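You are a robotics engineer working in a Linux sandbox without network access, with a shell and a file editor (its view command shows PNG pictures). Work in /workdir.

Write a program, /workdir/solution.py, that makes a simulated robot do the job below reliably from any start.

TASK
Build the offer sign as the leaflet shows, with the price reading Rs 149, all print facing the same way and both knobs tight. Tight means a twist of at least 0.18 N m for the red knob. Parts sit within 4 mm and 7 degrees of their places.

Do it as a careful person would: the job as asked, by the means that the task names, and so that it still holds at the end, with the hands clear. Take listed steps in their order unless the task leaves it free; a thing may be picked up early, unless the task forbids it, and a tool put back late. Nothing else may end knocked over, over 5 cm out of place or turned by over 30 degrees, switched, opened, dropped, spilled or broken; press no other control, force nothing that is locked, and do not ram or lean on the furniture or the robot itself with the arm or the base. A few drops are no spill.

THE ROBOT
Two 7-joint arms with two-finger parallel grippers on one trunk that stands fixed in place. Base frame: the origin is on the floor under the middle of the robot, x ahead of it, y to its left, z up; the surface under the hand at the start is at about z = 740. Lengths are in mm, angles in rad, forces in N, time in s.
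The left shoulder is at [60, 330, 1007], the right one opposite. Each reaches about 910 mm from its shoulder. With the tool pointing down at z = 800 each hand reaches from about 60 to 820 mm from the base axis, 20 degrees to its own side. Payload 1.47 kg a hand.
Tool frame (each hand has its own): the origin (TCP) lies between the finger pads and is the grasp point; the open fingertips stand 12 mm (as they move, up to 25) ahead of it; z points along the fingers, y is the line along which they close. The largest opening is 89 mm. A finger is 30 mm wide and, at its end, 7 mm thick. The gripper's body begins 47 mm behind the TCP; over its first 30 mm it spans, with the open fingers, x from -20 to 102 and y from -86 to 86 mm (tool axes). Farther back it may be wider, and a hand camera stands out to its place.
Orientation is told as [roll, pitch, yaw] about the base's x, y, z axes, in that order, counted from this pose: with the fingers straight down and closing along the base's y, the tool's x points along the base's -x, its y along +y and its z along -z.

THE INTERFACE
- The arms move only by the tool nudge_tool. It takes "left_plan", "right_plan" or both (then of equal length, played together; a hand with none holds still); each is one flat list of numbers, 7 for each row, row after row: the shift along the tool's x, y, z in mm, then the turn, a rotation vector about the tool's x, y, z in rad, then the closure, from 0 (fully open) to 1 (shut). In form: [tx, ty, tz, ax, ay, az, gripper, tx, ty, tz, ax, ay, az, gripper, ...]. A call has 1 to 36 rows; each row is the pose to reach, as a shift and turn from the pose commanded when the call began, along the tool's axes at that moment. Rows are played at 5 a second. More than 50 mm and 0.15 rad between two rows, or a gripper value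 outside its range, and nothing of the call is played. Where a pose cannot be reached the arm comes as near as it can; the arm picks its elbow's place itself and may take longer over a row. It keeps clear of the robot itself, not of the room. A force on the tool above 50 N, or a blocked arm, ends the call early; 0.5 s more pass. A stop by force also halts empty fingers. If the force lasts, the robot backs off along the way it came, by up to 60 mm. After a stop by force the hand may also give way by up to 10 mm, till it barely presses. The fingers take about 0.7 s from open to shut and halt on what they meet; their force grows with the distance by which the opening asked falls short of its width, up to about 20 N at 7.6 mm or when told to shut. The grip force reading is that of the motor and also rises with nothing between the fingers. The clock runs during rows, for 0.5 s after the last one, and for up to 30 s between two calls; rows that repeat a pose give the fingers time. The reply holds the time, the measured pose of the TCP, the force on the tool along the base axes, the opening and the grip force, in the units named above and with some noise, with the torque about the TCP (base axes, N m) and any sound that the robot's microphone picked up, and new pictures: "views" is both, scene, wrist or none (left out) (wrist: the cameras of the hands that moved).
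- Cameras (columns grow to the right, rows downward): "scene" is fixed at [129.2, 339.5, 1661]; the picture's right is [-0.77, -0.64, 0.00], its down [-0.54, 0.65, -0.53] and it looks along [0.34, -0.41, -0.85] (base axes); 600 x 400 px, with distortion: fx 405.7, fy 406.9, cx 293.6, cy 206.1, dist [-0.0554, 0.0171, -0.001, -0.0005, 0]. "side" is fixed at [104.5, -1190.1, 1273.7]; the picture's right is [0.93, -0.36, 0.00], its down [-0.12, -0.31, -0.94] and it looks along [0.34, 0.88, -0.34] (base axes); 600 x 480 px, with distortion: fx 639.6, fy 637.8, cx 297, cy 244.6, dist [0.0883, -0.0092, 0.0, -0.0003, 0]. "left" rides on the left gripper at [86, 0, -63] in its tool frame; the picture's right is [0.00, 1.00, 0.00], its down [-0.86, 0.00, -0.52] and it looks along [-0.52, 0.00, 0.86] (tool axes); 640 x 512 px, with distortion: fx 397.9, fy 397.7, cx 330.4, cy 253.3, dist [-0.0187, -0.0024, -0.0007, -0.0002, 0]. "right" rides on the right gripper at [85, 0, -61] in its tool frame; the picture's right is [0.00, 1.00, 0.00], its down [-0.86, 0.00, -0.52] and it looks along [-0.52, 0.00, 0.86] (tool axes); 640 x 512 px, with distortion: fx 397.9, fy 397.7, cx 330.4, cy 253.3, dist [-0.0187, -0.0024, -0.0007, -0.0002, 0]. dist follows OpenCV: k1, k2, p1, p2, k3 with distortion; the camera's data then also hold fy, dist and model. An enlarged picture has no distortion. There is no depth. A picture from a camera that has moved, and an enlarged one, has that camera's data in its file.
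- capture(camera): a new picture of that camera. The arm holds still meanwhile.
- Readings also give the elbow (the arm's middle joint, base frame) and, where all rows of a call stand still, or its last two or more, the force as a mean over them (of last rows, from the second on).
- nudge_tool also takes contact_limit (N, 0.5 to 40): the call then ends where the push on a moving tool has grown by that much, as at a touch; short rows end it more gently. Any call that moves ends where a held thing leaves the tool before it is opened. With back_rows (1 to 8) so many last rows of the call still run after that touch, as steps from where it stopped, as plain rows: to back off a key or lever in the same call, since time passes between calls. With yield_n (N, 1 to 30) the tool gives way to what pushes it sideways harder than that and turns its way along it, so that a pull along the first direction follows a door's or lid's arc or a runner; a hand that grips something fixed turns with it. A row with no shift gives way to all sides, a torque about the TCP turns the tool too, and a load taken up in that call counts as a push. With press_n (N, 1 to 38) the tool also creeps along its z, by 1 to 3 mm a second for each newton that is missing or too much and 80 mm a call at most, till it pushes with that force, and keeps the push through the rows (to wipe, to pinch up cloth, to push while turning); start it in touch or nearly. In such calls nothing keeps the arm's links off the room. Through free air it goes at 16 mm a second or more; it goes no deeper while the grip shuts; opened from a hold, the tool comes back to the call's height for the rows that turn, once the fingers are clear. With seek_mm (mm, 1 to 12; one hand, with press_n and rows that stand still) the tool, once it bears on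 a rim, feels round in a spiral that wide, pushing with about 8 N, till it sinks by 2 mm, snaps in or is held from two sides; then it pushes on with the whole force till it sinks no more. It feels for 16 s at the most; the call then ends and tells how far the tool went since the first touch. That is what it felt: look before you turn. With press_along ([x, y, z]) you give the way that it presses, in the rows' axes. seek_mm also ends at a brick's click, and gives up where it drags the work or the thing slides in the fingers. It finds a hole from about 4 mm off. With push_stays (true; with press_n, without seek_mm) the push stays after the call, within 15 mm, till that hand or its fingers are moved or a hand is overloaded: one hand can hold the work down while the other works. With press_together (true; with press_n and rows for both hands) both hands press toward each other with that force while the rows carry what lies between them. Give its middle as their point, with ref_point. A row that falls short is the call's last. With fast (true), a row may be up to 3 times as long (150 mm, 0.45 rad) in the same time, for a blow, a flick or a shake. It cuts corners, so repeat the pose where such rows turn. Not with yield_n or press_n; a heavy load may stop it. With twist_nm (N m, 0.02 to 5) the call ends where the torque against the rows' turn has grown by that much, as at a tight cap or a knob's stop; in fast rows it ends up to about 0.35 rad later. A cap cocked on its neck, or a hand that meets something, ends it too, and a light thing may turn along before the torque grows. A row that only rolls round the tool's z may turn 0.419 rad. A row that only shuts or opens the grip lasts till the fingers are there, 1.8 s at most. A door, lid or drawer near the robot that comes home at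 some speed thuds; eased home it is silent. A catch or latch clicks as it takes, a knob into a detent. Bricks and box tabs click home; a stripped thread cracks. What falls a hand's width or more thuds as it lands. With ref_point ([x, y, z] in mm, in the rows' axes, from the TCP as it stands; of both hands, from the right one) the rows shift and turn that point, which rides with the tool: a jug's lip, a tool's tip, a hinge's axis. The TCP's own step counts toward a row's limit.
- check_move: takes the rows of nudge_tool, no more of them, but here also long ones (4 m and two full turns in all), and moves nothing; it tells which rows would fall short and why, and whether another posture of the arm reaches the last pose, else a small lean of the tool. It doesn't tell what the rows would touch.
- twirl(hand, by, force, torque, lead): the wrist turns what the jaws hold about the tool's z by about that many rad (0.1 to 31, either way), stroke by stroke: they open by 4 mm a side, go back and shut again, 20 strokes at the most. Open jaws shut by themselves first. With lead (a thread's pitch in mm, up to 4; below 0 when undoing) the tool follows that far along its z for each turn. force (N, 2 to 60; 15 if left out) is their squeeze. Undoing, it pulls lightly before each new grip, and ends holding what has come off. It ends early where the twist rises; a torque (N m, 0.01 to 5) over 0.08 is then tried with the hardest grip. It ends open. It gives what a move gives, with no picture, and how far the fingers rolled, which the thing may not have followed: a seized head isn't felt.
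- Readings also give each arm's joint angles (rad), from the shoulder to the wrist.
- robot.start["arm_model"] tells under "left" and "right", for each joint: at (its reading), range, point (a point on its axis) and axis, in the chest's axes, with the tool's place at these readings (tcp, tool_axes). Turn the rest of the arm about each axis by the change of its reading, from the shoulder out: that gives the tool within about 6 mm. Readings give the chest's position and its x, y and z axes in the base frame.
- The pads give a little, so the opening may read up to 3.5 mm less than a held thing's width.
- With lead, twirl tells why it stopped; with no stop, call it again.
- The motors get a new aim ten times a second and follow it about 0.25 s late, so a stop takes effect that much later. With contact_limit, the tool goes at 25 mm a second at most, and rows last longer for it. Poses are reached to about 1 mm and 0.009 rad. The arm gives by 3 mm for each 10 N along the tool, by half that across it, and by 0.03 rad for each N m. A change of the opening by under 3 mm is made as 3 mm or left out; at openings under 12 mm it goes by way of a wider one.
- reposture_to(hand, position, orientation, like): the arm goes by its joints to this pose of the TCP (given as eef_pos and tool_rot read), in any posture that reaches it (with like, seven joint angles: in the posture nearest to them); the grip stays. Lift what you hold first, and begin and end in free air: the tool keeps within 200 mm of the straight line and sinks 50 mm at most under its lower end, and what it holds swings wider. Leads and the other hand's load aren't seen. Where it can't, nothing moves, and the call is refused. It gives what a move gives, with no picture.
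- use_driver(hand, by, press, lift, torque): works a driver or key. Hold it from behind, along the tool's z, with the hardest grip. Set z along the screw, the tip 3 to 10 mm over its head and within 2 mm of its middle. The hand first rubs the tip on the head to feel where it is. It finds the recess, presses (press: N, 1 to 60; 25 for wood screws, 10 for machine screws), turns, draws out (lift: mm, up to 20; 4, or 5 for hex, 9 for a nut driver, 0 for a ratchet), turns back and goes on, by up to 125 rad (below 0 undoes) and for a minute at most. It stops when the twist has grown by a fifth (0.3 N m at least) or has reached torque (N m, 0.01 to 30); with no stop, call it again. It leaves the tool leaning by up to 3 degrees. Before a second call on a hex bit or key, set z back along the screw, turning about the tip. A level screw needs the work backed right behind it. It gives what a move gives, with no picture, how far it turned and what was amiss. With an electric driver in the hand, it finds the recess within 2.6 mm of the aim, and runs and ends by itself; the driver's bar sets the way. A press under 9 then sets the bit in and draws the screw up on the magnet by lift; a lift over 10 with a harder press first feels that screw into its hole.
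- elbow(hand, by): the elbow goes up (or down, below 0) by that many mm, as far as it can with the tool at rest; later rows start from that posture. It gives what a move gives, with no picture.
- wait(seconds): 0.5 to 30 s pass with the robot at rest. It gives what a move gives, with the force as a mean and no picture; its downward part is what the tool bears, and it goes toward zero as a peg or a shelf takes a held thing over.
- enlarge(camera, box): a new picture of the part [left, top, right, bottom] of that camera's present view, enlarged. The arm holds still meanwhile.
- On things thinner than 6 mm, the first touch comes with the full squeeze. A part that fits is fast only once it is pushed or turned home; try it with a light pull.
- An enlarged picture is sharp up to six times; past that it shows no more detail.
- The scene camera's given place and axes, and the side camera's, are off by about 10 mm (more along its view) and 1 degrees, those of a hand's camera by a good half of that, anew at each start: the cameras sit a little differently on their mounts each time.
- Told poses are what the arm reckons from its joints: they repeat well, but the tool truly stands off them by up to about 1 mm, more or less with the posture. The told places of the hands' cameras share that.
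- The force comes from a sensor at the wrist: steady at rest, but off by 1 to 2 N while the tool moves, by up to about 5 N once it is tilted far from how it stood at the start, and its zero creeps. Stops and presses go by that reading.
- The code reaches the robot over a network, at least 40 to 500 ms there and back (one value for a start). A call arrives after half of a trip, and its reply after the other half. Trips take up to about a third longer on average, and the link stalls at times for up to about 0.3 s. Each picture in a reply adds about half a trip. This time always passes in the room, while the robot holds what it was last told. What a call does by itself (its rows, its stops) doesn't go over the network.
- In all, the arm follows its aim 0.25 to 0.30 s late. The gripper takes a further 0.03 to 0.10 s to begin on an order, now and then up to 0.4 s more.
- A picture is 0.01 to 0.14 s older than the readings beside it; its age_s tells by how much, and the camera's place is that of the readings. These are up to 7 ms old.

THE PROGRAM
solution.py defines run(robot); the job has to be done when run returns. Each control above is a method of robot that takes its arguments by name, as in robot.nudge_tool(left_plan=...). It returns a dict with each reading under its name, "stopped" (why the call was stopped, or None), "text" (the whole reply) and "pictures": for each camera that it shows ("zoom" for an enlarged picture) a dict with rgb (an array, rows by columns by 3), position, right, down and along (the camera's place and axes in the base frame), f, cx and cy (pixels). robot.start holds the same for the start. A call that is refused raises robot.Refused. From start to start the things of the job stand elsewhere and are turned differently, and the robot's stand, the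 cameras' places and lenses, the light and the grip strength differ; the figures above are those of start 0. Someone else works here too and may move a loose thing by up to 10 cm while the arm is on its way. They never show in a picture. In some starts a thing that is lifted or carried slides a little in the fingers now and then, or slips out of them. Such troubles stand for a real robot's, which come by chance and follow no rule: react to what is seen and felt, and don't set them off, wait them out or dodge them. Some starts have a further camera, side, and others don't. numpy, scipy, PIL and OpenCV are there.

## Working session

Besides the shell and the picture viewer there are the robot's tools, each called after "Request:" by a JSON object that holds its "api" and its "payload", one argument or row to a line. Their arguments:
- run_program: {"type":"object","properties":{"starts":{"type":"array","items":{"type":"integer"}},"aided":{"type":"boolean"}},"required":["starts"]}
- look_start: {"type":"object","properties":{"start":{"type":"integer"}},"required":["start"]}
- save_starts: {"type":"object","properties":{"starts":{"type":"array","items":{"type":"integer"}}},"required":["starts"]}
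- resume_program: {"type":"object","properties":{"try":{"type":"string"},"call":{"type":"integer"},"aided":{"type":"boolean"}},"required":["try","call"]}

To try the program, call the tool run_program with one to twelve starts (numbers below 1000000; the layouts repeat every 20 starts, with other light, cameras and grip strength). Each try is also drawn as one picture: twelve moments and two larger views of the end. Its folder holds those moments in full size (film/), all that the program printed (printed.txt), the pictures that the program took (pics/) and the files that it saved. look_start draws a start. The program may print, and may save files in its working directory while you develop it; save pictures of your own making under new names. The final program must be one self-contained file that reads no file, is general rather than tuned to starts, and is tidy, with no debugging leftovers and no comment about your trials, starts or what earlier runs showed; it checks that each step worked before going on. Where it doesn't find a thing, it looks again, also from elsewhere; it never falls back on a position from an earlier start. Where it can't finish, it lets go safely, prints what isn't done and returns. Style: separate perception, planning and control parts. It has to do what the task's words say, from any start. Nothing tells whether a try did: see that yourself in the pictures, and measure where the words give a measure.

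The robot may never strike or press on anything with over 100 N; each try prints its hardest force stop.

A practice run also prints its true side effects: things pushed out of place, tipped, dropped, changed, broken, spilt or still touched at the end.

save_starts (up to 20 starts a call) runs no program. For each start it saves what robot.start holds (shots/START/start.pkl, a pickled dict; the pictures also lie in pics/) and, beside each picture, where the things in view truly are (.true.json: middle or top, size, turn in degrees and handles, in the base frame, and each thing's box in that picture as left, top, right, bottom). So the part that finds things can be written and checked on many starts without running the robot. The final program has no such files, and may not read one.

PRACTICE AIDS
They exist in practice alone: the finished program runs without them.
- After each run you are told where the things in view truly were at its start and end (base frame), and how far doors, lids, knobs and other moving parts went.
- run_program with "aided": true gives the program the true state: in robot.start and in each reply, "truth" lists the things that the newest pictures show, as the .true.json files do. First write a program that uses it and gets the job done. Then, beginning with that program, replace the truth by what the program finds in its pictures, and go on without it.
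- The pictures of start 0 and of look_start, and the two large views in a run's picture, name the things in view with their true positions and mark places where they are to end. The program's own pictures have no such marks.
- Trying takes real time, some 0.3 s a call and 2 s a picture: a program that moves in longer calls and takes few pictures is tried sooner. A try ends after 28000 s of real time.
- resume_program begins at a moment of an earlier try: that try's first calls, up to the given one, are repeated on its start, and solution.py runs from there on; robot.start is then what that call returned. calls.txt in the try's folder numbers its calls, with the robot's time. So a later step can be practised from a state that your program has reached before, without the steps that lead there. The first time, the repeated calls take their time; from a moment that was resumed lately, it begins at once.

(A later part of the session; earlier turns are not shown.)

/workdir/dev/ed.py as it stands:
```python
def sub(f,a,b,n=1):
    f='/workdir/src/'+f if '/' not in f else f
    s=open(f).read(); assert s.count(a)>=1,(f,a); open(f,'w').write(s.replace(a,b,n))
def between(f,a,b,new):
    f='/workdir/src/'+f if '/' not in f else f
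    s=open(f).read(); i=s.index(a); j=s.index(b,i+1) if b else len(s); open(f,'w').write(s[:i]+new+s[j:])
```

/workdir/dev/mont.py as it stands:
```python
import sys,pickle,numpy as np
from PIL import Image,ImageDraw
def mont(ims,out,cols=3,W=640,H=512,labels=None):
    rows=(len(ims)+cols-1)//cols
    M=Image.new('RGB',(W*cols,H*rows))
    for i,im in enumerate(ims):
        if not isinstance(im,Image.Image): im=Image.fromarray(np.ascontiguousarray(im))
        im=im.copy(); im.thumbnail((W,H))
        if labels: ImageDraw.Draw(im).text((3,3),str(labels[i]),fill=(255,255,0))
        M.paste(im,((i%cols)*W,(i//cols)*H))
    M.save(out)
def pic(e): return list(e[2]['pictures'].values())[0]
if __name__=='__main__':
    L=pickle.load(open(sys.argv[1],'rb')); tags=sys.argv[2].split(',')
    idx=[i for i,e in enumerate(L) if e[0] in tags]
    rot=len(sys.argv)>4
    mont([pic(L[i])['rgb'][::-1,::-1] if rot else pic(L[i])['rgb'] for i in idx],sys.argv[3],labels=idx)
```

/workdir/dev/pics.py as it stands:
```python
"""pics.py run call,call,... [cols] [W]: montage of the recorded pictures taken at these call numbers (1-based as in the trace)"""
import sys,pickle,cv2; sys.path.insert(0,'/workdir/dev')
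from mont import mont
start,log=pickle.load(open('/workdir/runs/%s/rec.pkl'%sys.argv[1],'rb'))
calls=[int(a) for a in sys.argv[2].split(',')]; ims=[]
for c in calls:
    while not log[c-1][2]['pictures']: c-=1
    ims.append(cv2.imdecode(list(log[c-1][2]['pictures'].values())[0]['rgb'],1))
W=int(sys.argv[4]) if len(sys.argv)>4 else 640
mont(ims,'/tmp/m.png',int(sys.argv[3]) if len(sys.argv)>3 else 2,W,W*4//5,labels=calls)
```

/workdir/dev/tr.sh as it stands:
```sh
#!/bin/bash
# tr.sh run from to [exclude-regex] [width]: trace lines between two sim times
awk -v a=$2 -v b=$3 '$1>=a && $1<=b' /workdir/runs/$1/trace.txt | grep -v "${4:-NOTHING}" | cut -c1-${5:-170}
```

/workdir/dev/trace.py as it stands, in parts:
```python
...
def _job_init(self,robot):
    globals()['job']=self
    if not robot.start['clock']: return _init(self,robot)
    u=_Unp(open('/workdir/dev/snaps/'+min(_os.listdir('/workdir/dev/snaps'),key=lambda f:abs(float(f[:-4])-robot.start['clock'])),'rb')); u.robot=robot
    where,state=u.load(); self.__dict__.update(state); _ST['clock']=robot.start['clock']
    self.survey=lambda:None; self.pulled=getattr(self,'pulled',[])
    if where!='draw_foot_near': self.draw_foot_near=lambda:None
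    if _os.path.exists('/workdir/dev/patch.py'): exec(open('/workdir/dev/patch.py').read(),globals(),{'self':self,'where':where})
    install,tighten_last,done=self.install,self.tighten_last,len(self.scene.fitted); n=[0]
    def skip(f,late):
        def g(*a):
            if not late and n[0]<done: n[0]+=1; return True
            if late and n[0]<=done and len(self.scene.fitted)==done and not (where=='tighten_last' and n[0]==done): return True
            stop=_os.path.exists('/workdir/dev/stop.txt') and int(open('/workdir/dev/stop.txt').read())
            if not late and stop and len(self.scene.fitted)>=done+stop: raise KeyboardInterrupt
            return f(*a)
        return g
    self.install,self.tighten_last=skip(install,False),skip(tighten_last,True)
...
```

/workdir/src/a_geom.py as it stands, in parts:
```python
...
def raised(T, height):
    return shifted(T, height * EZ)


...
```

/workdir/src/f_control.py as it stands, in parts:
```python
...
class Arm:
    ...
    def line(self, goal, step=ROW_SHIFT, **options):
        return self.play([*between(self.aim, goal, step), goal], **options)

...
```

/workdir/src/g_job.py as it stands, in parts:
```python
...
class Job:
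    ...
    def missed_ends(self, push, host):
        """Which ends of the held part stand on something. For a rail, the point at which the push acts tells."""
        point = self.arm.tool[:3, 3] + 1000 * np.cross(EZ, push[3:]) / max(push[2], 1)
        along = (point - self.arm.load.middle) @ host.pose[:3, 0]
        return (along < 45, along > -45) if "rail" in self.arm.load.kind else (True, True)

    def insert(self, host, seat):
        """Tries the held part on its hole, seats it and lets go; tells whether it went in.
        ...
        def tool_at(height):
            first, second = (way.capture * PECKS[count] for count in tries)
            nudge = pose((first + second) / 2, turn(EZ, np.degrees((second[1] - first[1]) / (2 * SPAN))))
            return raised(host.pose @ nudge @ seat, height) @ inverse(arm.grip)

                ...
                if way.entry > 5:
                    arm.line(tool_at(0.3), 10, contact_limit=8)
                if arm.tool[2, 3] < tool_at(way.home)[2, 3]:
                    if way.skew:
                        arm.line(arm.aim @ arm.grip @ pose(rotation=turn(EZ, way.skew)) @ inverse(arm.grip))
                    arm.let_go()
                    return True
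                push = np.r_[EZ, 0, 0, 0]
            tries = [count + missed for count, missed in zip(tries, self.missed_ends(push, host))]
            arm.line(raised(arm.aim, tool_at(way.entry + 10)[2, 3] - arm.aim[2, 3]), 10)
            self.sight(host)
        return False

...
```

Request:
{"api": "run_program", "payload": {
  "starts": [160,163,165,171,176,177,178,179,172,169,162,166]
}}

```text
start 160: the program ran to its end; ended at 1200 s after 658 calls; force stops 0; side effects: none; picture: runs/044_start160/film.png
truly, at the start (base frame, mm): sign foot middle [439.0, -47.0, 757.0], turned -147.0 degrees; sign post middle [369.0, 179.0, 824.0], turned -88.0 degrees; sign post middle [439.0, 182.0, 824.0], turned -88.0 degrees; red price rail middle [536.0, 315.0, 761.0], turned -170.0 degrees; rupee price block middle [426.0, -318.0, 781.0], turned -89.0 degrees; one price block middle [499.0, -242.0, 781.0], turned -89.0 degrees; four price block middle [502.0, -386.0, 781.0], turned -89.0 degrees; nine price block middle [424.0, -243.0, 781.0], turned -89.0 degrees; black top rail middle [436.0, 252.0, 768.0], turned 2.0 degrees; offer poster middle [573.0, -313.0, 781.0], turned -89.0 degrees; red knob middle [368.0, -276.0, 754.0], turned 91.0 degrees; red knob middle [369.0, -356.0, 754.0], turned 91.0 degrees; five price block middle [501.0, -314.0, 781.0], turned -89.0 degrees; seven price block middle [427.0, -390.0, 781.0], turned -89.0 degrees; price block tray middle [466.0, -314.0, 752.0], turned -89.0 degrees; sign frame tray middle [435.0, 257.0, 754.0], turned -88.0 degrees
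truly, at the end (base frame, mm): sign foot middle [439.0, -47.0, 757.0], turned -147.0 degrees; sign post middle [354.0, -101.0, 830.0], turned -151.0 degrees; sign post middle [523.0, 8.0, 830.0], turned -60.0 degrees; red price rail middle [439.0, -47.0, 815.0], turned -147.0 degrees; rupee price block middle [489.0, -15.0, 846.0], turned -144.0 degrees; one price block middle [455.0, -37.0, 846.0], turned -145.0 degrees; four price block middle [423.0, -58.0, 846.0], turned -145.0 degrees; nine price block middle [387.0, -80.0, 846.0], turned -144.0 degrees; black top rail middle [438.0, -47.0, 900.0], turned -147.0 degrees; offer poster middle [439.0, -47.0, 932.0], turned -146.0 degrees; red knob middle [354.0, -101.0, 905.0], turned 99.0 degrees; red knob middle [523.0, 8.0, 905.0], turned 96.0 degrees; seven price block middle [427.0, -390.0, 781.0], turned -89.0 degrees; five price block middle [500.0, -314.0, 781.0], turned -89.0 degrees; price block tray middle [465.0, -314.0, 752.0], turned -89.0 degrees; sign frame tray middle [435.0, 257.0, 754.0], turned -88.0 degrees
The sign is built.
sim 1200s cpu 60s calls 658

start 163: the program ran to its end; ended at 1418 s after 750 calls; force stops 0; side effects: none; picture: runs/044_start163/film.png
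truly, at the start (base frame, mm): sign foot middle [552.0, -61.0, 757.0], turned -13.0 degrees; sign post middle [414.0, 249.0, 824.0], turned -110.0 degrees; sign post middle [480.0, 225.0, 824.0], turned -110.0 degrees; red price rail middle [528.0, 356.0, 763.0], turned -20.0 degrees; rupee price block middle [475.0, -268.0, 781.0], turned -90.0 degrees; one price block middle [550.0, -193.0, 781.0], turned -90.0 degrees; four price block middle [550.0, -337.0, 781.0], turned -90.0 degrees; nine price block middle [475.0, -193.0, 781.0], turned -90.0 degrees; black top rail middle [482.0, 273.0, 768.0], turned 164.0 degrees; offer poster middle [622.0, -265.0, 781.0], turned -90.0 degrees; red knob middle [418.0, -225.0, 754.0], turned 90.0 degrees; red knob middle [418.0, -305.0, 754.0], turned 90.0 degrees; seven price block middle [475.0, -340.0, 781.0], turned -90.0 degrees; five price block middle [550.0, -265.0, 781.0], turned -90.0 degrees; price block tray middle [515.0, -265.0, 752.0], turned -90.0 degrees; sign frame tray middle [506.0, 295.0, 754.0], turned -110.0 degrees
truly, at the end (base frame, mm): sign foot middle [508.0, -43.0, 757.0], turned -8.0 degrees; sign post middle [409.0, -29.0, 830.0], turned 168.0 degrees; sign post middle [607.0, -58.0, 830.0], turned 78.0 degrees; red price rail middle [508.0, -43.0, 815.0], turned -8.0 degrees; rupee price block middle [449.0, -35.0, 846.0], turned -6.0 degrees; one price block middle [490.0, -40.0, 846.0], turned -6.0 degrees; four price block middle [527.0, -46.0, 846.0], turned -6.0 degrees; nine price block middle [569.0, -52.0, 846.0], turned -6.0 degrees; black top rail middle [508.0, -43.0, 900.0], turned 172.0 degrees; offer poster middle [508.0, -43.0, 932.0], turned -8.0 degrees; red knob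 middle [409.0, -29.0, 905.0], turned 57.0 degrees; red knob middle [607.0, -58.0, 905.0], turned 123.0 degrees; seven price block middle [474.0, -340.0, 781.0], turned -90.0 degrees; sign frame tray middle [506.0, 295.0, 754.0], turned -110.0 degrees; five price block middle [549.0, -265.0, 781.0], turned -90.0 degrees; price block tray middle [514.0, -265.0, 752.0], turned -90.0 degrees
558s pick !! the top rail has moved
1009s pick !! the fingers didn't close on the knob
The sign is built.
sim 1418s cpu 71s calls 750

start 165: the program ran to its end; ended at 1269 s after 732 calls; force stops 0; side effects: none; picture: runs/044_start165/film.png
truly, at the start (base frame, mm): sign foot middle [416.0, -34.0, 757.0], turned 86.0 degrees; sign post middle [363.0, 196.0, 824.0], turned -103.0 degrees; sign post middle [431.0, 180.0, 824.0], turned -103.0 degrees; red price rail middle [508.0, 295.0, 763.0], turned 168.0 degrees; rupee price block middle [451.0, -309.0, 781.0], turned -96.0 degrees; one price block middle [534.0, -243.0, 781.0], turned -96.0 degrees; four price block middle [495.0, -484.0, 750.0], turned 158.0 degrees; nine price block middle [459.0, -235.0, 781.0], turned -96.0 degrees; black top rail middle [447.0, 249.0, 768.0], turned -13.0 degrees; offer poster middle [599.0, -323.0, 781.0], turned -96.0 degrees; red knob middle [399.0, -260.0, 754.0], turned 84.0 degrees; red knob middle [390.0, -340.0, 754.0], turned 84.0 degrees; seven price block middle [443.0, -381.0, 781.0], turned -96.0 degrees; five price block middle [526.0, -315.0, 781.0], turned -96.0 degrees; price block tray middle [491.0, -311.0, 752.0], turned -96.0 degrees; sign frame tray middle [448.0, 253.0, 754.0], turned -103.0 degrees
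truly, at the end (base frame, mm): sign foot middle [416.0, -34.0, 757.0], turned 86.0 degrees; sign post middle [423.0, 65.0, 830.0], turned -98.0 degrees; sign post middle [409.0, -134.0, 830.0], turned -8.0 degrees; red price rail middle [415.0, -34.0, 815.0], turned 86.0 degrees; rupee price block middle [412.0, -94.0, 846.0], turned 89.0 degrees; one price block middle [414.0, -53.0, 846.0], turned 88.0 degrees; four price block middle [417.0, -15.0, 846.0], turned 89.0 degrees; nine price block middle [420.0, 27.0, 846.0], turned 89.0 degrees; black top rail middle [415.0, -35.0, 900.0], turned -94.0 degrees; offer poster middle [415.0, -35.0, 932.0], turned 86.0 degrees; red knob middle [423.0, 65.0, 905.0], turned 145.0 degrees; red knob middle [409.0, -134.0, 905.0], turned 151.0 degrees; seven price block middle [444.0, -381.0, 781.0], turned -96.0 degrees; five price block middle [526.0, -315.0, 781.0], turned -96.0 degrees; price block tray middle [493.0, -311.0, 752.0], turned -96.0 degrees; sign frame tray middle [448.0, 253.0, 754.0], turned -103.0 degrees
The sign is built.
sim 1269s cpu 63s calls 732

start 171: the program ran to its end; ended at 1390 s after 847 calls; force stops 0; side effects: sign poster is still touched; picture: runs/044_start171/film.png
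truly, at the start (base frame, mm): sign foot middle [532.0, 83.0, 757.0], turned -16.0 degrees; sign post middle [426.0, 347.0, 824.0], turned -106.0 degrees; sign post middle [493.0, 328.0, 824.0], turned -106.0 degrees; red price rail middle [583.0, 475.0, 763.0], turned -178.0 degrees; rupee price block middle [491.0, -157.0, 781.0], turned -97.0 degrees; one price block middle [575.0, -92.0, 781.0], turned -97.0 degrees; four price block middle [557.0, -234.0, 781.0], turned -97.0 degrees; nine price block middle [501.0, -82.0, 781.0], turned -97.0 degrees; black top rail middle [512.0, 395.0, 768.0], turned -16.0 degrees; offer poster middle [638.0, -172.0, 781.0], turned -97.0 degrees; red knob middle [440.0, -107.0, 754.0], turned 83.0 degrees; red knob middle [430.0, -186.0, 754.0], turned 83.0 degrees; seven price block middle [482.0, -228.0, 781.0], turned -97.0 degrees; five price block middle [566.0, -163.0, 781.0], turned -97.0 degrees; price block tray middle [531.0, -159.0, 752.0], turned -97.0 degrees; sign frame tray middle [513.0, 400.0, 754.0], turned -106.0 degrees
truly, at the end (base frame, mm): sign foot middle [513.0, 80.0, 757.0], turned -22.0 degrees; sign post middle [420.0, 117.0, 830.0], turned -114.0 degrees; sign post middle [606.0, 42.0, 830.0], turned 65.0 degrees; red price rail middle [513.0, 80.0, 815.0], turned -22.0 degrees; rupee price block middle [458.0, 102.0, 846.0], turned -20.0 degrees; one price block middle [495.0, 86.0, 846.0], turned -20.0 degrees; four price block middle [530.0, 72.0, 846.0], turned -20.0 degrees; nine price block middle [570.0, 56.0, 846.0], turned -20.0 degrees; black top rail middle [513.0, 80.0, 900.0], turned -22.0 degrees; offer poster middle [512.0, 80.0, 932.0], turned -22.0 degrees; red knob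 middle [606.0, 42.0, 905.0], turned 44.0 degrees; red knob middle [419.0, 117.0, 905.0], turned 41.0 degrees; five price block middle [565.0, -163.0, 781.0], turned -97.0 degrees; price block tray middle [530.0, -159.0, 752.0], turned -97.0 degrees; seven price block middle [481.0, -228.0, 781.0], turned -97.0 degrees; sign frame tray middle [513.0, 400.0, 754.0], turned -106.0 degrees
310s pick !! the price rail has moved
"solution.py", line 2289, in install
    if self.insert(host, seat @ pose(rotation=turn(EZ, yaw))):
       ~~~~~~~~~~~^^^^^^^^^^^^^^^^^^^^^^^^^^^^^^^^^^^^^^^^^^^
  File "<string>", line 20, in w
  File "solution.py", line 2163, in insert
    arm.line(raised(arm.aim, tool_at(way.entry + 10)[2, 3] - arm.aim[2, 3]), 10)
                             ~~~~~~~^^^^^^^^^^^^^^^^
  File "solution.py", line 2131, in tool_at
    first, second = (way.capture * PECKS[count] for count in tries)
    ^^^^^^^^^^^^^
  File "solution.py", line 2131, in <genexpr>
    first, second = (way.capture * PECKS[count] for count in tries)
                                   ~~~~~^^^^^^^
IndexError: list index out of range

sim 1390s cpu 73s calls 847

start 176: the program ran to its end; ended at 1404 s after 790 calls; force stops 0; side effects: none; picture: runs/044_start176/film.png
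truly, at the start (base frame, mm): sign foot middle [618.0, -9.0, 757.0], turned -31.0 degrees; sign post middle [562.0, 225.0, 824.0], turned -95.0 degrees; sign post middle [632.0, 219.0, 824.0], turned -95.0 degrees; red price rail middle [678.0, 375.0, 763.0], turned 166.0 degrees; rupee price block middle [574.0, -261.0, 781.0], turned -93.0 degrees; one price block middle [652.0, -189.0, 781.0], turned -93.0 degrees; four price block middle [666.0, -413.0, 750.0], turned -3.0 degrees; nine price block middle [577.0, -186.0, 781.0], turned -93.0 degrees; black top rail middle [638.0, 289.0, 768.0], turned -5.0 degrees; offer poster middle [721.0, -265.0, 781.0], turned -93.0 degrees; red knob middle [519.0, -215.0, 754.0], turned 87.0 degrees; red knob middle [515.0, -295.0, 754.0], turned 87.0 degrees; seven price block middle [570.0, -333.0, 781.0], turned -93.0 degrees; five price block middle [649.0, -261.0, 781.0], turned -93.0 degrees; price block tray middle [614.0, -260.0, 752.0], turned -93.0 degrees
truly, at the end (base frame, mm): sign foot middle [536.0, -3.0, 757.0], turned -58.0 degrees; sign post middle [483.0, 82.0, 830.0], turned -61.0 degrees; sign post middle [589.0, -88.0, 830.0], turned 28.0 degrees; red price rail middle [536.0, -3.0, 815.0], turned -58.0 degrees; rupee price block middle [505.0, 48.0, 846.0], turned -56.0 degrees; one price block middle [526.0, 13.0, 846.0], turned -56.0 degrees; four price block middle [546.0, -19.0, 846.0], turned -56.0 degrees; nine price block middle [569.0, -55.0, 846.0], turned -56.0 degrees; black top rail middle [536.0, -3.0, 900.0], turned -58.0 degrees; offer poster middle [537.0, -1.0, 932.0], turned -58.0 degrees; red knob middle [589.0, -88.0, 905.0], turned 6.0 degrees; red knob middle [483.0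, 82.0, 905.0], turned 8.0 degrees; seven price block middle [571.0, -333.0, 781.0], turned -93.0 degrees
The sign is built.
sim 1404s cpu 69s calls 790

start 177: the program ran to its end; ended at 1396 s after 761 calls; force stops 0; side effects: none; picture: runs/044_start177/film.png
truly, at the start (base frame, mm): sign foot middle [559.0, 74.0, 757.0], turned 171.0 degrees; sign post middle [494.0, 304.0, 824.0], turned -113.0 degrees; sign post middle [558.0, 277.0, 824.0], turned -113.0 degrees; red price rail middle [613.0, 405.0, 763.0], turned -23.0 degrees; rupee price block middle [510.0, -202.0, 781.0], turned -92.0 degrees; one price block middle [588.0, -130.0, 781.0], turned -92.0 degrees; four price block middle [652.0, -368.0, 750.0], turned 25.0 degrees; nine price block middle [513.0, -127.0, 781.0], turned -92.0 degrees; black top rail middle [579.0, 351.0, 768.0], turned 162.0 degrees; offer poster middle [657.0, -205.0, 781.0], turned -92.0 degrees; red knob middle [455.0, -157.0, 754.0], turned 88.0 degrees; red knob middle [452.0, -237.0, 754.0], turned 88.0 degrees; seven price block middle [507.0, -274.0, 781.0], turned -92.0 degrees; five price block middle [585.0, -202.0, 781.0], turned -92.0 degrees; price block tray middle [550.0, -201.0, 752.0], turned -92.0 degrees; sign frame tray middle [588.0, 346.0, 754.0], turned -113.0 degrees
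truly, at the end (base frame, mm): sign foot middle [533.0, 56.0, 757.0], turned 154.0 degrees; sign post middle [623.0, 12.0, 830.0], turned -119.0 degrees; sign post middle [442.0, 99.0, 830.0], turned 60.0 degrees; red price rail middle [533.0, 56.0, 815.0], turned 154.0 degrees; rupee price block middle [586.0, 30.0, 846.0], turned 153.0 degrees; one price block middle [549.0, 47.0, 846.0], turned 156.0 degrees; four price block middle [515.0, 64.0, 846.0], turned 156.0 degrees; nine price block middle [477.0, 82.0, 846.0], turned 156.0 degrees; black top rail middle [533.0, 56.0, 900.0], turned 155.0 degrees; offer poster middle [533.0, 56.0, 932.0], turned 155.0 degrees; red knob middle [623.0, 12.0, 905.0], turned -141.0 degrees; red knob middle [442.0, 99.0, 905.0], turned -140.0 degrees; seven price block middle [507.0, -274.0, 781.0], turned -92.0 degrees; sign frame tray middle [588.0, 346.0, 754.0], turned -113.0 degrees
The sign is built.
sim 1396s cpu 64s calls 761

start 178: the program ran to its end; ended at 1521 s after 840 calls; force stops 0; side effects: none; picture: runs/044_start178/film.png
truly, at the start (base frame, mm): sign foot middle [616.0, -44.0, 757.0], turned -47.0 degrees; sign post middle [550.0, 161.0, 824.0], turned -83.0 degrees; sign post middle [620.0, 170.0, 824.0], turned -83.0 degrees; red price rail middle [538.0, 308.0, 763.0], turned 174.0 degrees; rupee price block middle [570.0, -303.0, 781.0], turned -91.0 degrees; one price block middle [646.0, -229.0, 781.0], turned -91.0 degrees; four price block middle [682.0, -385.0, 779.0], turned 121.0 degrees; nine price block middle [571.0, -228.0, 781.0], turned -91.0 degrees; black top rail middle [611.0, 239.0, 768.0], turned 7.0 degrees; offer poster middle [717.0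, -302.0, 781.0], turned -91.0 degrees; red knob middle [513.0, -259.0, 754.0], turned 89.0 degrees; red knob middle [512.0, -339.0, 754.0], turned 89.0 degrees; sign frame tray middle [610.0, 244.0, 754.0], turned -83.0 degrees; seven price block middle [568.0, -375.0, 781.0], turned -91.0 degrees; five price block middle [645.0, -301.0, 781.0], turned -91.0 degrees; price block tray middle [610.0, -300.0, 752.0], turned -91.0 degrees
truly, at the end (base frame, mm): sign foot middle [533.0, -41.0, 757.0], turned -94.0 degrees; sign post middle [540.0, 59.0, 830.0], turned 173.0 degrees; sign post middle [525.0, -141.0, 830.0], turned -8.0 degrees; red price rail middle [533.0, -41.0, 815.0], turned -94.0 degrees; rupee price block middle [537.0, 18.0, 846.0], turned -93.0 degrees; one price block middle [534.0, -23.0, 846.0], turned -92.0 degrees; four price block middle [531.0, -60.0, 846.0], turned -92.0 degrees; nine price block middle [528.0, -103.0, 846.0], turned -93.0 degrees; black top rail middle [533.0, -41.0, 900.0], turned -94.0 degrees; offer poster middle [533.0, -41.0, 932.0], turned -94.0 degrees; red knob middle [540.0, 59.0, 905.0], turned 149.0 degrees; red knob middle [525.0, -141.0, 905.0], turned 154.0 degrees; seven price block middle [568.0, -375.0, 781.0], turned -91.0 degrees
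The sign is built.
sim 1521s cpu 72s calls 840

start 179: the program ran to its end; ended at 1308 s after 701 calls; force stops 0; side effects: none; picture: runs/044_start179/film.png
truly, at the start (base frame, mm): sign foot middle [611.0, 22.0, 757.0], turned 8.0 degrees; sign post middle [474.0, 273.0, 824.0], turned -93.0 degrees; sign post middle [543.0, 269.0, 824.0], turned -93.0 degrees; red price rail middle [552.0, 409.0, 763.0], turned -3.0 degrees; rupee price block middle [505.0, -226.0, 781.0], turned -93.0 degrees; one price block middle [584.0, -155.0, 781.0], turned -93.0 degrees; four price block middle [605.0, -313.0, 780.0], turned 159.0 degrees; nine price block middle [509.0, -151.0, 781.0], turned -93.0 degrees; black top rail middle [548.0, 339.0, 768.0], turned -3.0 degrees; offer poster middle [652.0, -230.0, 781.0], turned -93.0 degrees; red knob middle [450.0, -180.0, 754.0], turned 87.0 degrees; red knob middle [446.0, -260.0, 754.0], turned 87.0 degrees; seven price block middle [501.0, -298.0, 781.0], turned -93.0 degrees; five price block middle [580.0, -227.0, 781.0], turned -93.0 degrees; sign frame tray middle [548.0, 344.0, 754.0], turned -93.0 degrees; price block tray middle [545.0, -225.0, 752.0], turned -93.0 degrees
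truly, at the end (base frame, mm): sign foot middle [538.0, 22.0, 757.0], turned 4.0 degrees; sign post middle [439.0, 15.0, 830.0], turned -180.0 degrees; sign post middle [638.0, 28.0, 830.0], turned 90.0 degrees; red price rail middle [538.0, 22.0, 815.0], turned 4.0 degrees; rupee price block middle [479.0, 18.0, 846.0], turned 6.0 degrees; one price block middle [520.0, 20.0, 846.0], turned 6.0 degrees; four price block middle [558.0, 23.0, 846.0], turned 6.0 degrees; nine price block middle [601.0, 26.0, 846.0], turned 6.0 degrees; black top rail middle [538.0, 22.0, 900.0], turned 4.0 degrees; offer poster middle [538.0, 22.0, 932.0], turned 4.0 degrees; red knob middle [439.0, 15.0, 905.0], turned 66.0 degrees; red knob middle [638.0, 29.0, 905.0], turned 75.0 degrees; seven price block middle [499.0, -297.0, 781.0], turned -93.0 degrees; sign frame tray middle [548.0, 344.0, 754.0], turned -93.0 degrees
The sign is built.
sim 1308s cpu 62s calls 701

start 172: the program ran to its end; ended at 1438 s after 666 calls; force stops 0; side effects: none; picture: runs/044_start172/film.png
truly, at the start (base frame, mm): sign foot middle [576.0, -115.0, 757.0], turned 166.0 degrees; sign post middle [504.0, 113.0, 824.0], turned -89.0 degrees; sign post middle [574.0, 114.0, 824.0], turned -89.0 degrees; red price rail middle [513.0, 283.0, 762.0], turned -14.0 degrees; rupee price block middle [546.0, -389.0, 781.0], turned -103.0 degrees; one price block middle [636.0, -333.0, 781.0], turned -103.0 degrees; four price block middle [604.0, -473.0, 781.0], turned -103.0 degrees; nine price block middle [563.0, -316.0, 781.0], turned -103.0 degrees; black top rail middle [654.0, 100.0, 764.0], turned -98.0 degrees; offer poster middle [690.0, -419.0, 781.0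], turned -103.0 degrees; red knob middle [501.0, -335.0, 754.0], turned 77.0 degrees; red knob middle [483.0, -412.0, 754.0], turned 77.0 degrees; sign frame tray middle [572.0, 189.0, 754.0], turned -89.0 degrees; seven price block middle [530.0, -459.0, 781.0], turned -103.0 degrees; five price block middle [620.0, -403.0, 781.0], turned -103.0 degrees; price block tray middle [586.0, -395.0, 752.0], turned -103.0 degrees
truly, at the end (base frame, mm): sign foot middle [524.0, -76.0, 757.0], turned -154.0 degrees; sign post middle [614.0, -32.0, 830.0], turned 22.0 degrees; sign post middle [434.0, -119.0, 830.0], turned -158.0 degrees; red price rail middle [524.0, -76.0, 815.0], turned -154.0 degrees; rupee price block middle [578.0, -50.0, 846.0], turned -152.0 degrees; one price block middle [541.0, -68.0, 846.0], turned -152.0 degrees; four price block middle [507.0, -84.0, 846.0], turned -152.0 degrees; nine price block middle [468.0, -103.0, 846.0], turned -152.0 degrees; black top rail middle [524.0, -75.0, 900.0], turned -154.0 degrees; offer poster middle [525.0, -75.0, 932.0], turned -154.0 degrees; red knob middle [434.0, -119.0, 905.0], turned 85.0 degrees; red knob middle [614.0, -32.0, 905.0], turned 81.0 degrees; seven price block middle [530.0, -459.0, 781.0], turned -103.0 degrees; five price block middle [620.0, -403.0, 781.0], turned -103.0 degrees; price block tray middle [585.0, -395.0, 752.0], turned -103.0 degrees
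The sign is built.
sim 1438s cpu 58s calls 666

start 169: the program ran to its end; ended at 1416 s after 703 calls; force stops 0; side effects: none; picture: runs/044_start169/film.png
truly, at the start (base frame, mm): sign foot middle [486.0, -98.0, 757.0], turned 155.0 degrees; sign post middle [462.0, 116.0, 824.0], turned -79.0 degrees; sign post middle [530.0, 129.0, 824.0], turned -79.0 degrees; red price rail middle [518.0, 257.0, 763.0], turned 7.0 degrees; rupee price block middle [470.0, -368.0, 781.0], turned -94.0 degrees; one price block middle [551.0, -299.0, 781.0], turned -94.0 degrees; four price block middle [540.0, -443.0, 781.0], turned -94.0 degrees; nine price block middle [476.0, -294.0, 781.0], turned -94.0 degrees; black top rail middle [517.0, 198.0, 768.0], turned 11.0 degrees; offer poster middle [617.0, -377.0, 781.0], turned -94.0 degrees; red knob middle [417.0, -321.0, 754.0], turned 86.0 degrees; red knob middle [410.0, -401.0, 754.0], turned 86.0 degrees; five price block middle [545.0, -371.0, 781.0], turned -94.0 degrees; seven price block middle [465.0, -440.0, 781.0], turned -94.0 degrees; price block tray middle [510.0, -369.0, 752.0], turned -94.0 degrees; sign frame tray middle [516.0, 203.0, 754.0], turned -79.0 degrees
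truly, at the end (base frame, mm): sign foot middle [476.0, -68.0, 757.0], turned 172.0 degrees; sign post middle [575.0, -82.0, 830.0], turned -101.0 degrees; sign post middle [377.0, -53.0, 830.0], turned -102.0 degrees; red price rail middle [476.0, -68.0, 815.0], turned 172.0 degrees; rupee price block middle [535.0, -77.0, 846.0], turned 175.0 degrees; one price block middle [494.0, -71.0, 846.0], turned 174.0 degrees; four price block middle [457.0, -65.0, 846.0], turned 174.0 degrees; nine price block middle [415.0, -59.0, 846.0], turned 174.0 degrees; black top rail middle [476.0, -68.0, 900.0], turned -8.0 degrees; offer poster middle [476.0, -70.0, 932.0], turned 172.0 degrees; red knob middle [575.0, -83.0, 905.0], turned 55.0 degrees; red knob middle [377.0, -53.0, 905.0], turned 52.0 degrees; seven price block middle [464.0, -440.0, 781.0], turned -94.0 degrees; five price block middle [544.0, -371.0, 781.0], turned -94.0 degrees; price block tray middle [509.0, -368.0, 752.0], turned -94.0 degrees
truly, parts that move: brown sampler box right back ear turns from 90 (shut) to 0 (open) degrees: 0 at the start, 0 to 0 on the way, 0 at the end; brown sampler box right lid wing turns from 90 (shut) to 0 (open) degrees: 0 at the start, 0 to 0 on the way, 0 at the end; brown sampler box right side turns from 90 (shut) to 0 (open) degrees: -0 at the start, -0 to -0 on the way, -0 at the end; brown sampler box right front ear turns from 90 (shut) to 0 (open) degrees: -0 at the start, -0 to -0 on the way, -0 at the end
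The sign is built.
sim 1415s cpu 62s calls 702

start 162: the program ran to its end; ended at 1764 s after 1023 calls; force stops 0; side effects: none; picture: runs/044_start162/film.png
truly, at the start (base frame, mm): sign foot middle [587.0, 49.0, 757.0], turned -87.0 degrees; sign post middle [500.0, 297.0, 824.0], turned -93.0 degrees; sign post middle [570.0, 294.0, 824.0], turned -93.0 degrees; red price rail middle [462.0, 291.0, 759.0], turned -94.0 degrees; rupee price block middle [502.0, -212.0, 781.0], turned -93.0 degrees; one price block middle [581.0, -141.0, 781.0], turned -93.0 degrees; four price block middle [596.0, -313.0, 779.0], turned 177.0 degrees; nine price block middle [506.0, -137.0, 781.0], turned -93.0 degrees; black top rail middle [689.0, 245.0, 764.0], turned -88.0 degrees; offer poster middle [651.0, -217.0, 781.0], turned -93.0 degrees; red knob middle [448.0, -166.0, 754.0], turned 87.0 degrees; red knob middle [443.0, -246.0, 754.0], turned 87.0 degrees; seven price block middle [498.0, -284.0, 781.0], turned -93.0 degrees; five price block middle [577.0, -213.0, 781.0], turned -93.0 degrees; price block tray middle [542.0, -211.0, 752.0], turned -93.0 degrees; sign frame tray middle [574.0, 369.0, 754.0], turned -93.0 degrees
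truly, at the end (base frame, mm): sign foot middle [545.0, 46.0, 757.0], turned -57.0 degrees; sign post middle [599.0, -37.0, 830.0], turned 119.0 degrees; sign post middle [490.0, 130.0, 830.0], turned -150.0 degrees; red price rail middle [545.0, 46.0, 815.0], turned -57.0 degrees; rupee price block middle [512.0, 97.0, 846.0], turned -55.0 degrees; one price block middle [535.0, 61.0, 846.0], turned -55.0 degrees; four price block middle [556.0, 30.0, 846.0], turned -55.0 degrees; nine price block middle [579.0, -5.0, 846.0], turned -54.0 degrees; black top rail middle [544.0, 47.0, 900.0], turned -57.0 degrees; offer poster middle [544.0, 48.0, 932.0], turned -57.0 degrees; red knob middle [490.0, 130.0, 905.0], turned 7.0 degrees; red knob middle [599.0, -37.0, 905.0], turned 173.0 degrees; sign frame tray middle [574.0, 369.0, 754.0], turned -93.0 degrees
216s insert !! the left arm stopped: stopped in row 11 (left hand): the held thing left the tool; the commanded pose is now the measured one
246s confirm !! the post isn't seated
488s pick !! the fingers met something at the block
519s pick !! the block has moved
705s pick !! the 9 has moved
804s pick !! the 9 has moved
1700s confirm !! the poster isn't seated
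The sign is built.
sim 1764s cpu 111s calls 1023

start 166: the program ran to its end; ended at 1417 s after 822 calls; force stops 0; side effects: none; picture: runs/044_start166/film.png
truly, at the start (base frame, mm): sign foot middle [674.0, -15.0, 757.0], turned 175.0 degrees; sign post middle [605.0, 220.0, 824.0], turned -92.0 degrees; sign post middle [675.0, 217.0, 824.0], turned -92.0 degrees; red price rail middle [660.0, 383.0, 762.0], turned -171.0 degrees; rupee price block middle [614.0, -256.0, 781.0], turned -96.0 degrees; one price block middle [696.0, -188.0, 781.0], turned -96.0 degrees; four price block middle [746.0, -425.0, 750.0], turned 141.0 degrees; nine price block middle [622.0, -181.0, 781.0], turned -96.0 degrees; black top rail middle [523.0, 189.0, 758.0], turned 104.0 degrees; offer poster middle [761.0, -267.0, 781.0], turned -96.0 degrees; red knob middle [562.0, -207.0, 754.0], turned 84.0 degrees; red knob middle [554.0, -287.0, 754.0], turned 84.0 degrees; seven price block middle [607.0, -327.0, 781.0], turned -96.0 degrees; sign frame tray middle [678.0, 292.0, 754.0], turned -92.0 degrees; five price block middle [689.0, -260.0, 781.0], turned -96.0 degrees; price block tray middle [654.0, -257.0, 752.0], turned -96.0 degrees
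truly, at the end (base frame, mm): sign foot middle [606.0, 8.0, 757.0], turned -179.0 degrees; sign post middle [506.0, 6.0, 830.0], turned -93.0 degrees; sign post middle [707.0, 10.0, 830.0], turned -91.0 degrees; red price rail middle [606.0, 8.0, 815.0], turned -179.0 degrees; rupee price block middle [665.0, 9.0, 846.0], turned -177.0 degrees; one price block middle [624.0, 9.0, 846.0], turned -177.0 degrees; four price block middle [586.0, 8.0, 846.0], turned -177.0 degrees; nine price block middle [545.0, 7.0, 846.0], turned -177.0 degrees; black top rail middle [606.0, 8.0, 900.0], turned -179.0 degrees; offer poster middle [607.0, 8.0, 932.0], turned -179.0 degrees; red knob middle [506.0, 6.0, 905.0], turned 61.0 degrees; red knob middle [707.0, 10.0, 905.0], turned 71.0 degrees; seven price block middle [607.0, -327.0, 781.0], turned -96.0 degrees
508s pick !! the 4 doesn't come free
The sign is built.
sim 1417s cpu 66s calls 822
```

```bash
cd /workdir; python - <<'E'
import sys; sys.path.insert(0,'/workdir/dev')
from ed import *
sub('src/g_job.py','''            tries = [count + missed for count, missed in zip(tries, self.missed_ends(push, host))]
            arm.line(raised(arm.aim, tool_at(way.entry + 10)[2, 3] - arm.aim[2, 3]), 10)
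''','''            missed = self.missed_ends(push, host)
            arm.line(raised(arm.aim, tool_at(way.entry + 10)[2, 3] - arm.aim[2, 3]), 10)
            tries = np.add(tries, missed)
''')
E
t=$(grep " install poster" runs/044_start171/trace.txt | head -1 | awk '{print $1}'); dev/tr.sh 044_start171 $t 1400 "set_fingers\|follow foot" 150 | head -60
```

```text
 1256 #729 p87 install poster top rail [0,0,10]
 1256 #729 p87  park left
 1259 #730 p87  pick poster@[635.9, -172.0, 779.3] y-97 l0 G([0, 0, 73] a[0.0, 0.0, -1.0] w1)
 1264 #733 p88   follow poster s0.90 c1.00 [0.9  0.76 0.93 1.  ] [125  99  94 202] d [-0.4  1.4 -0.4] [ 2.1  0.  -0. ]
 1270 #736 p88   = wrench [0.0, 0.6, 0.6, -0.09, 0.01, 0.01] at [637.4, -172.3, 816.6] w23.9
 1274 #739 p88   = wrench [-0.2, 0.8, 0.0, -0.11, -0.03, 0.0] at [637.2, -171.7, 834.7] w0.8
 1276 #742 p89  insert top rail@[512.8, 77.9, 900.2] y-22 l0 [0.0, 0.0, 10.0]
 1282 #745 p90   follow top rail s0.81 c1.00 [0.85] [204] d [-0.8 -0.   0.1] [0.2 0.  0.5]
 1285 #747 p90   = wrench [-0.2, 0.9, 0.2, -0.14, -0.01, -0.01] at [512.3, 78.8, 991.5] w0.8
 1287 #749 p90   = wrench [-0.9, 1.0, 4.6, -0.13, -0.02, 0.02] at [513.3, 78.8, 984.1] w0.8
 1289 #752 p91   follow top rail s0.79 c1.00 [0.83] [200] d [0.  0.7 0. ] [0.2 0.  0.1]
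 1292 #754 p91   = wrench [-0.1, 0.6, 0.2, -0.1, 0.01, 0.01] at [513.1, 80.2, 991.2] w0.8
 1294 #756 p91   = wrench [-0.6, 0.7, 3.3, -0.16, -0.08, 0.01] at [513.1, 80.2, 984.4] w0.8
 1297 #759 p92   follow top rail s0.45 c0.56 [0.86] [202] d [0.1 0.4 0.1] [0.1 0.  0. ]
 1299 #761 p92   = wrench [-0.3, 1.2, 0.0, -0.15, -0.05, 0.01] at [512.6, 77.5, 992.1] w0.8
 1302 #763 p92   = wrench [-0.2, 0.9, 3.6, -0.11, -0.08, 0.02] at [512.1, 77.6, 984.4] w0.8
 1304 #766 p93   follow top rail s0.76 c0.95 [0.84] [196] d [-0.1 -0.5  0.1] [ 0.1  0.  -0. ]
 1307 #768 p93   = wrench [-0.5, 0.9, -0.1, -0.14, -0.02, 0.07] at [511.5, 79.6, 991.9] w0.8
 1309 #770 p93   = wrench [-0.8, 0.8, 2.9, -0.13, -0.02, 0.03] at [512.1, 80.4, 984.1] w0.8
 1311 #773 p94   follow top rail s0.43 c0.53 [0.84] [203] d [0.  0.7 0.1] [0.1 0.  0. ]
 1314 #775 p94   = wrench [-1.9, 1.8, 0.8, -0.12, 0.03, 0.03] at [513.4, 77.6, 991.7] w0.8
 1316 #777 p94   = wrench [-3.0, 2.0, 3.5, -0.08, -0.01, 0.04] at [513.1, 77.4, 984.4] w0.8
 1319 #780 p95   follow top rail s0.82 c1.00 [0.86] [200] d [-0.2 -0.1  0.1] [ 0.1  0.  -0. ]
 1321 #782 p95   = wrench [-0.2, 1.4, 0.4, -0.18, -0.04, 0.03] at [511.3, 77.9, 992.2] w0.8
 1324 #784 p95   = wrench [-0.8, 1.1, 3.0, -0.15, -0.1, 0.03] at [511.8, 78.6, 984.4] w0.8
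 1326 #787 p96   follow top rail s0.82 c1.00 [0.86] [199] d [0.2 0.1 0.1] [ 0.1  0.  -0. ]
 1329 #789 p96   = wrench [-2.0, 1.5, 0.1, -0.19, -0.04, 0.02] at [513.9, 79.0, 992.5] w0.8
 1331 #791 p96   = wrench [-2.4, 1.6, 3.3, -0.15, -0.02, 0.01] at [513.9, 79.0, 984.1] w0.8
 1334 #794 p97   follow top rail s0.51 c0.63 [0.85] [205] d [0.1 0.5 0. ] [ 0.1  0.  -0. ]
 1336 #796 p97   = wrench [0.3, 0.6, 0.2, -0.2, -0.13, 0.01] at [510.6, 79.9, 992.4] w0.8
 1339 #798 p97   = wrench [1.0, 0.3, 3.5, -0.24, -0.24, 0.02] at [510.5, 79.6, 984.1] w0.8
 1341 #801 p98   follow top rail s0.80 c1.00 [0.84] [202] d [ 0.  -0.1  0. ] [0.1 0.  0. ]
 1344 #803 p98   = wrench [-2.8, 2.0, 1.1, -0.11, 0.09, 0.01] at [514.0, 77.8, 992.3] w0.8
 1346 #805 p98   = wrench [-4.3, 2.7, 3.4, -0.14, 0.16, -0.01] at [514.3, 78.9, 984.5] w0.8
 1348 #808 p99   follow top rail s0.76 c0.92 [0.86] [203] d [-0.1 -0.2  0.1] [ 0.1  0.  -0. ]
 1351 #810 p99   = wrench [-0.7, 0.7, 0.4, -0.15, -0.07, 0.02] at [512.2, 81.1, 991.9] w0.8
 1353 #812 p99   = wrench [-1.0, 0.9, 3.4, -0.23, -0.17, 0.05] at [512.3, 81.1, 984.3] w0.8
 1356 #815 p100   follow top rail s0.67 c0.83 [0.84] [203] d [0.  0.9 0. ] [-0.   0.  -0.1]
 1358 #817 p100   = wrench [-2.6, 2.2, 0.2, -0.09, 0.15, 0.01] at [513.3, 76.3, 992.1] w0.8
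 1361 #819 p100   = wrench [-3.8, 2.5, 3.3, -0.14, 0.03, -0.01] at [513.2, 76.7, 984.2] w0.8
 1363 #822 p101   follow top rail s0.81 c1.00 [0.85] [187] d [ 0. -1.  0.] [ 0.  -0.  -0.1]
 1366 #824 p101   = wrench [-0.5, 1.4, 0.3, -0.16, -0.08, 0.01] at [511.3, 76.5, 992.6] w0.8
 1368 #826 p101   = wrench [-0.7, 1.5, 3.2, -0.24, -0.22, 0.01] at [511.1, 77.2, 984.1] w0.8
 1370 #829 p102   follow top rail s0.82 c1.00 [0.86] [194] d [-0.6 -0.3  0. ] [ 0.1  0.  -0. ]
 1373 #831 p102   = wrench [-0.8, 0.9, 0.0, -0.2, -0.1, 0.0] at [514.4, 79.5, 992.7] w0.8
 1376 #833 p102   = wrench [-1.1, 0.8, 3.5, -0.21, -0.14, -0.01] at [514.0, 80.1, 984.4] w1.1
 1378 #836 p103   follow top rail s0.67 c0.85 [0.82] [205] d [0.1 1.2 0. ] [-0.1  0.   0. ]
 1380 #838 p103   = wrench [-0.3, 1.0, 0.1, -0.2, 0.0, 0.05] at [512.9, 81.4, 992.3] w1.1
 1383 #840 p103   = wrench [-1.1, 1.0, 3.0, -0.27, -0.19, 0.03] at [512.9, 82.0, 984.3] w1.1
 1385 #843 p104   follow top rail s0.71 c0.87 [0.86] [203] d [-0.4  1.4  0. ] [-0.1 -0.  -0.1]
 1388 #845 p104   = wrench [-0.4, 1.0, -0.4, -0.15, -0.07, 0.04] at [511.9, 78.1, 992.5] w0.8
 1390 #847 p104   = wrench [-1.0, 1.3, 3.3, -0.25, -0.21, 0.02] at [511.7, 78.7, 984.5] w0.8
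 1390 #847 p104 Traceback (most recent call last):
```

```bash
cd /workdir; t=$(grep " install poster" runs/044_start162/trace.txt | head -1 | awk '{print $1}'); dev/tr.sh 044_start162 $t 1800 "set_fingers\|follow foot" 170 | head -50
```

```text
 1617 #911 p124 install poster top rail [0,0,10]
 1617 #911 p124  pick poster@[650.6, -217.0, 778.3] y-93 l4 G([0, 0, 73] a[0.0, 0.0, -1.0] w1)
 1624 #915 p125   follow poster s0.82 c1.00 [0.96 0.93 0.95 0.67] [ 94  99  99 198] d [-0.1  0.5  0.5] [1.9 0.  0.1]
 1624 #915 p125   follow poster s0.54 c1.00 [0.57] [198] d [-0.3 -0.9 -0. ] [ 0.1 -0.4  0.6]
 1631 #918 p125   = wrench [0.7, 0.9, 0.0, -0.13, 0.09, -0.01] at [651.9, -216.8, 816.4] w24.0
 1634 #921 p125   = wrench [0.4, 1.1, -0.6, -0.16, 0.06, -0.01] at [651.6, -217.5, 834.4] w0.8
 1637 #924 p126  insert top rail@[544.3, 46.7, 900.1] y-56 l0 [0.0, 0.0, 10.0]
 1642 #927 p127   follow top rail s0.76 c1.00 [0.79] [199] d [ 0.  -0.4 -0. ] [ 0.   0.  -0.4]
 1644 #929 p127   = wrench [0.6, 0.5, -0.5, -0.07, 0.08, 0.0] at [543.6, 45.9, 992.2] w0.8
 1647 #931 p127   = wrench [-0.2, 1.7, 1.5, -0.25, -0.02, -0.01] at [543.5, 46.0, 982.7] w0.8
 1649 #934 p128   follow top rail s0.69 c1.00 [0.73] [191] d [-0.7 -0.  -0. ] [ 0.  0. -0.]
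 1652 #936 p128   = wrench [0.6, 1.6, -0.5, -0.24, 0.09, 0.0] at [543.8, 47.6, 991.7] w0.8
 1654 #938 p128   = wrench [0.3, 0.7, 2.9, -0.09, 0.08, 0.0] at [544.7, 47.7, 983.3] w0.8
 1657 #941 p129   follow top rail s0.72 c1.00 [0.75] [206] d [-0.1 -0.2  0. ] [ 0.  0. -0.]
 1659 #943 p129   = wrench [0.3, 1.2, -0.3, -0.17, 0.05, -0.01] at [542.5, 45.8, 992.2] w0.8
 1662 #945 p129   = wrench [0.4, 1.1, 2.3, -0.32, -0.05, 0.0] at [541.9, 45.8, 982.6] w0.8
 1664 #948 p130   follow top rail s0.80 c1.00 [0.84] [196] d [ 0.  -0.1  0. ] [-0.  0. -0.]
 1667 #950 p130   = wrench [0.2, 0.9, -0.3, -0.13, 0.02, 0.0] at [543.3, 48.4, 991.5] w0.8
 1669 #952 p130   = wrench [0.7, 1.0, 2.5, -0.27, 0.03, 0.0] at [542.7, 48.4, 982.7] w0.8
 1672 #955 p131   follow top rail s0.68 c1.00 [0.71] [187] d [ 0.1 -0.  -0. ] [ 0. -0.  0.]
 1674 #957 p131   = wrench [0.7, 0.7, -0.3, -0.11, 0.1, 0.0] at [542.7, 45.5, 992.2] w0.8
 1676 #959 p131   = wrench [0.4, 1.9, 2.2, -0.26, 0.05, 0.01] at [542.3, 45.5, 982.5] w0.8
 1679 #962 p132   follow top rail s0.75 c1.00 [0.79] [210] d [ 0.1 -0.  -0. ] [-0.  0. -0.]
 1681 #964 p132   = wrench [0.5, 0.8, -0.2, -0.12, 0.06, 0.0] at [541.7, 46.8, 992.1] w0.8
 1684 #966 p132   = wrench [0.0, 1.4, 1.6, -0.24, -0.04, 0.01] at [541.5, 47.5, 982.3] w0.8
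 1686 #969 p133   follow top rail s0.75 c1.00 [0.79] [206] d [-0.1  0.   0. ] [-0. -0.  0.]
 1689 #971 p133   = wrench [0.4, 0.9, -0.4, -0.14, 0.07, 0.0] at [544.0, 46.1, 991.3] w0.8
 1691 #973 p133   = wrench [0.1, 1.2, 1.3, -0.17, 0.05, 0.01] at [544.7, 46.0, 982.4] w0.8
 1694 #975 p133  confirm poster@[543.6, 46.8, 932.1] y-57 l0
 1700 #981 p135   follow poster s0.93 c1.00 [0.99 0.94] [151 158] d [7.2 0.9 8.8] [-0.1 -6.6  0.1]
 1700 #981 p135   !! Setback the poster isn't seated
 1700 #981 p135 recover
 1705 #984 p135 install poster top rail [0,0,10]
 1705 #984 p135  park right
 1708 #985 p135  pick poster@[548.1, 41.2, 940.9] y-57 l6 G([0, 0, 73] a[0.0, 0.0, -1.0] w1)
 1717 #991 p137   follow poster s0.91 c1.00 [0.95 0.92] [158 198] d [ 0.2  0.  -0.5] [-0.3  0.1  0.2]
 1723 #994 p137   = wrench [-0.5, 0.3, -0.2, -0.04, -0.09, 0.04] at [546.3, 44.5, 977.5] w23.6
 1727 #997 p137   = wrench [-0.6, 0.0, -0.4, -0.01, -0.1, 0.04] at [546.2, 44.9, 995.4] w0.8
 1730 #1000 p138  insert top rail@[543.6, 46.9, 900.1] y-57 l0 [0.0, 0.0, 10.0]
 1732 #1003 p139   follow top rail s0.86 c1.00 [0.93] [136] d [-0.2  0.4 -0. ] [ 0.1 -0.   0.1]
 1734 #1005 p139   = wrench [-0.3, 0.3, -0.3, -0.05, -0.06, 0.03] at [543.0, 46.8, 991.2] w0.8
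 1737 #1007 p139   = wrench [-0.1, 0.1, -0.2, -0.03, -0.02, 0.03] at [543.8, 47.0, 981.3] w0.8
 1739 #1009 p139  confirm poster@[543.5, 47.3, 932.1] y-56 l0
 1746 #1015 p141   follow poster s0.93 c1.00 [0.96 0.94] [198 158] d [0.2 0.7 0.2] [-0.4 -0.3  0.1]
 1746 #1015 p141 inspect
 1760 #1022 p143   gone? post@[489.8, 129.6, 829.5] y-56 l0 False s0.70 c1.00 [60.]
 1760 #1022 p143  = is_lacking post False 
 1760 #1022 p143   gone? post@[599.5, -37.7, 829.5] y-56 l0 False s0.78 c1.00 [59.]
 1760 #1022 p143  = is_lacking post False 
 1760 #1022 p143   gone? price rail@[545.4, 46.2, 814.8] y-56 l0 False s0.90 c1.00 [142. 143.]
```

```bash
cd /workdir; python dev/pics.py 044_start171 742,745,752 3 520; cp /tmp/m.png /tmp/a.png; python dev/pics.py 044_start162 924,927,981 3 520; python -c "
import cv2,numpy as np
a=cv2.imread('/tmp/a.png');b=cv2.imread('/tmp/m.png');cv2.imwrite('/tmp/m.png',np.vstack([a,b]))"; ls runs/044_start171/film | tail -5
```

```text
07_683s.png
08_842s.png
09_986s.png
10_1214s.png
11_1390s.png
```

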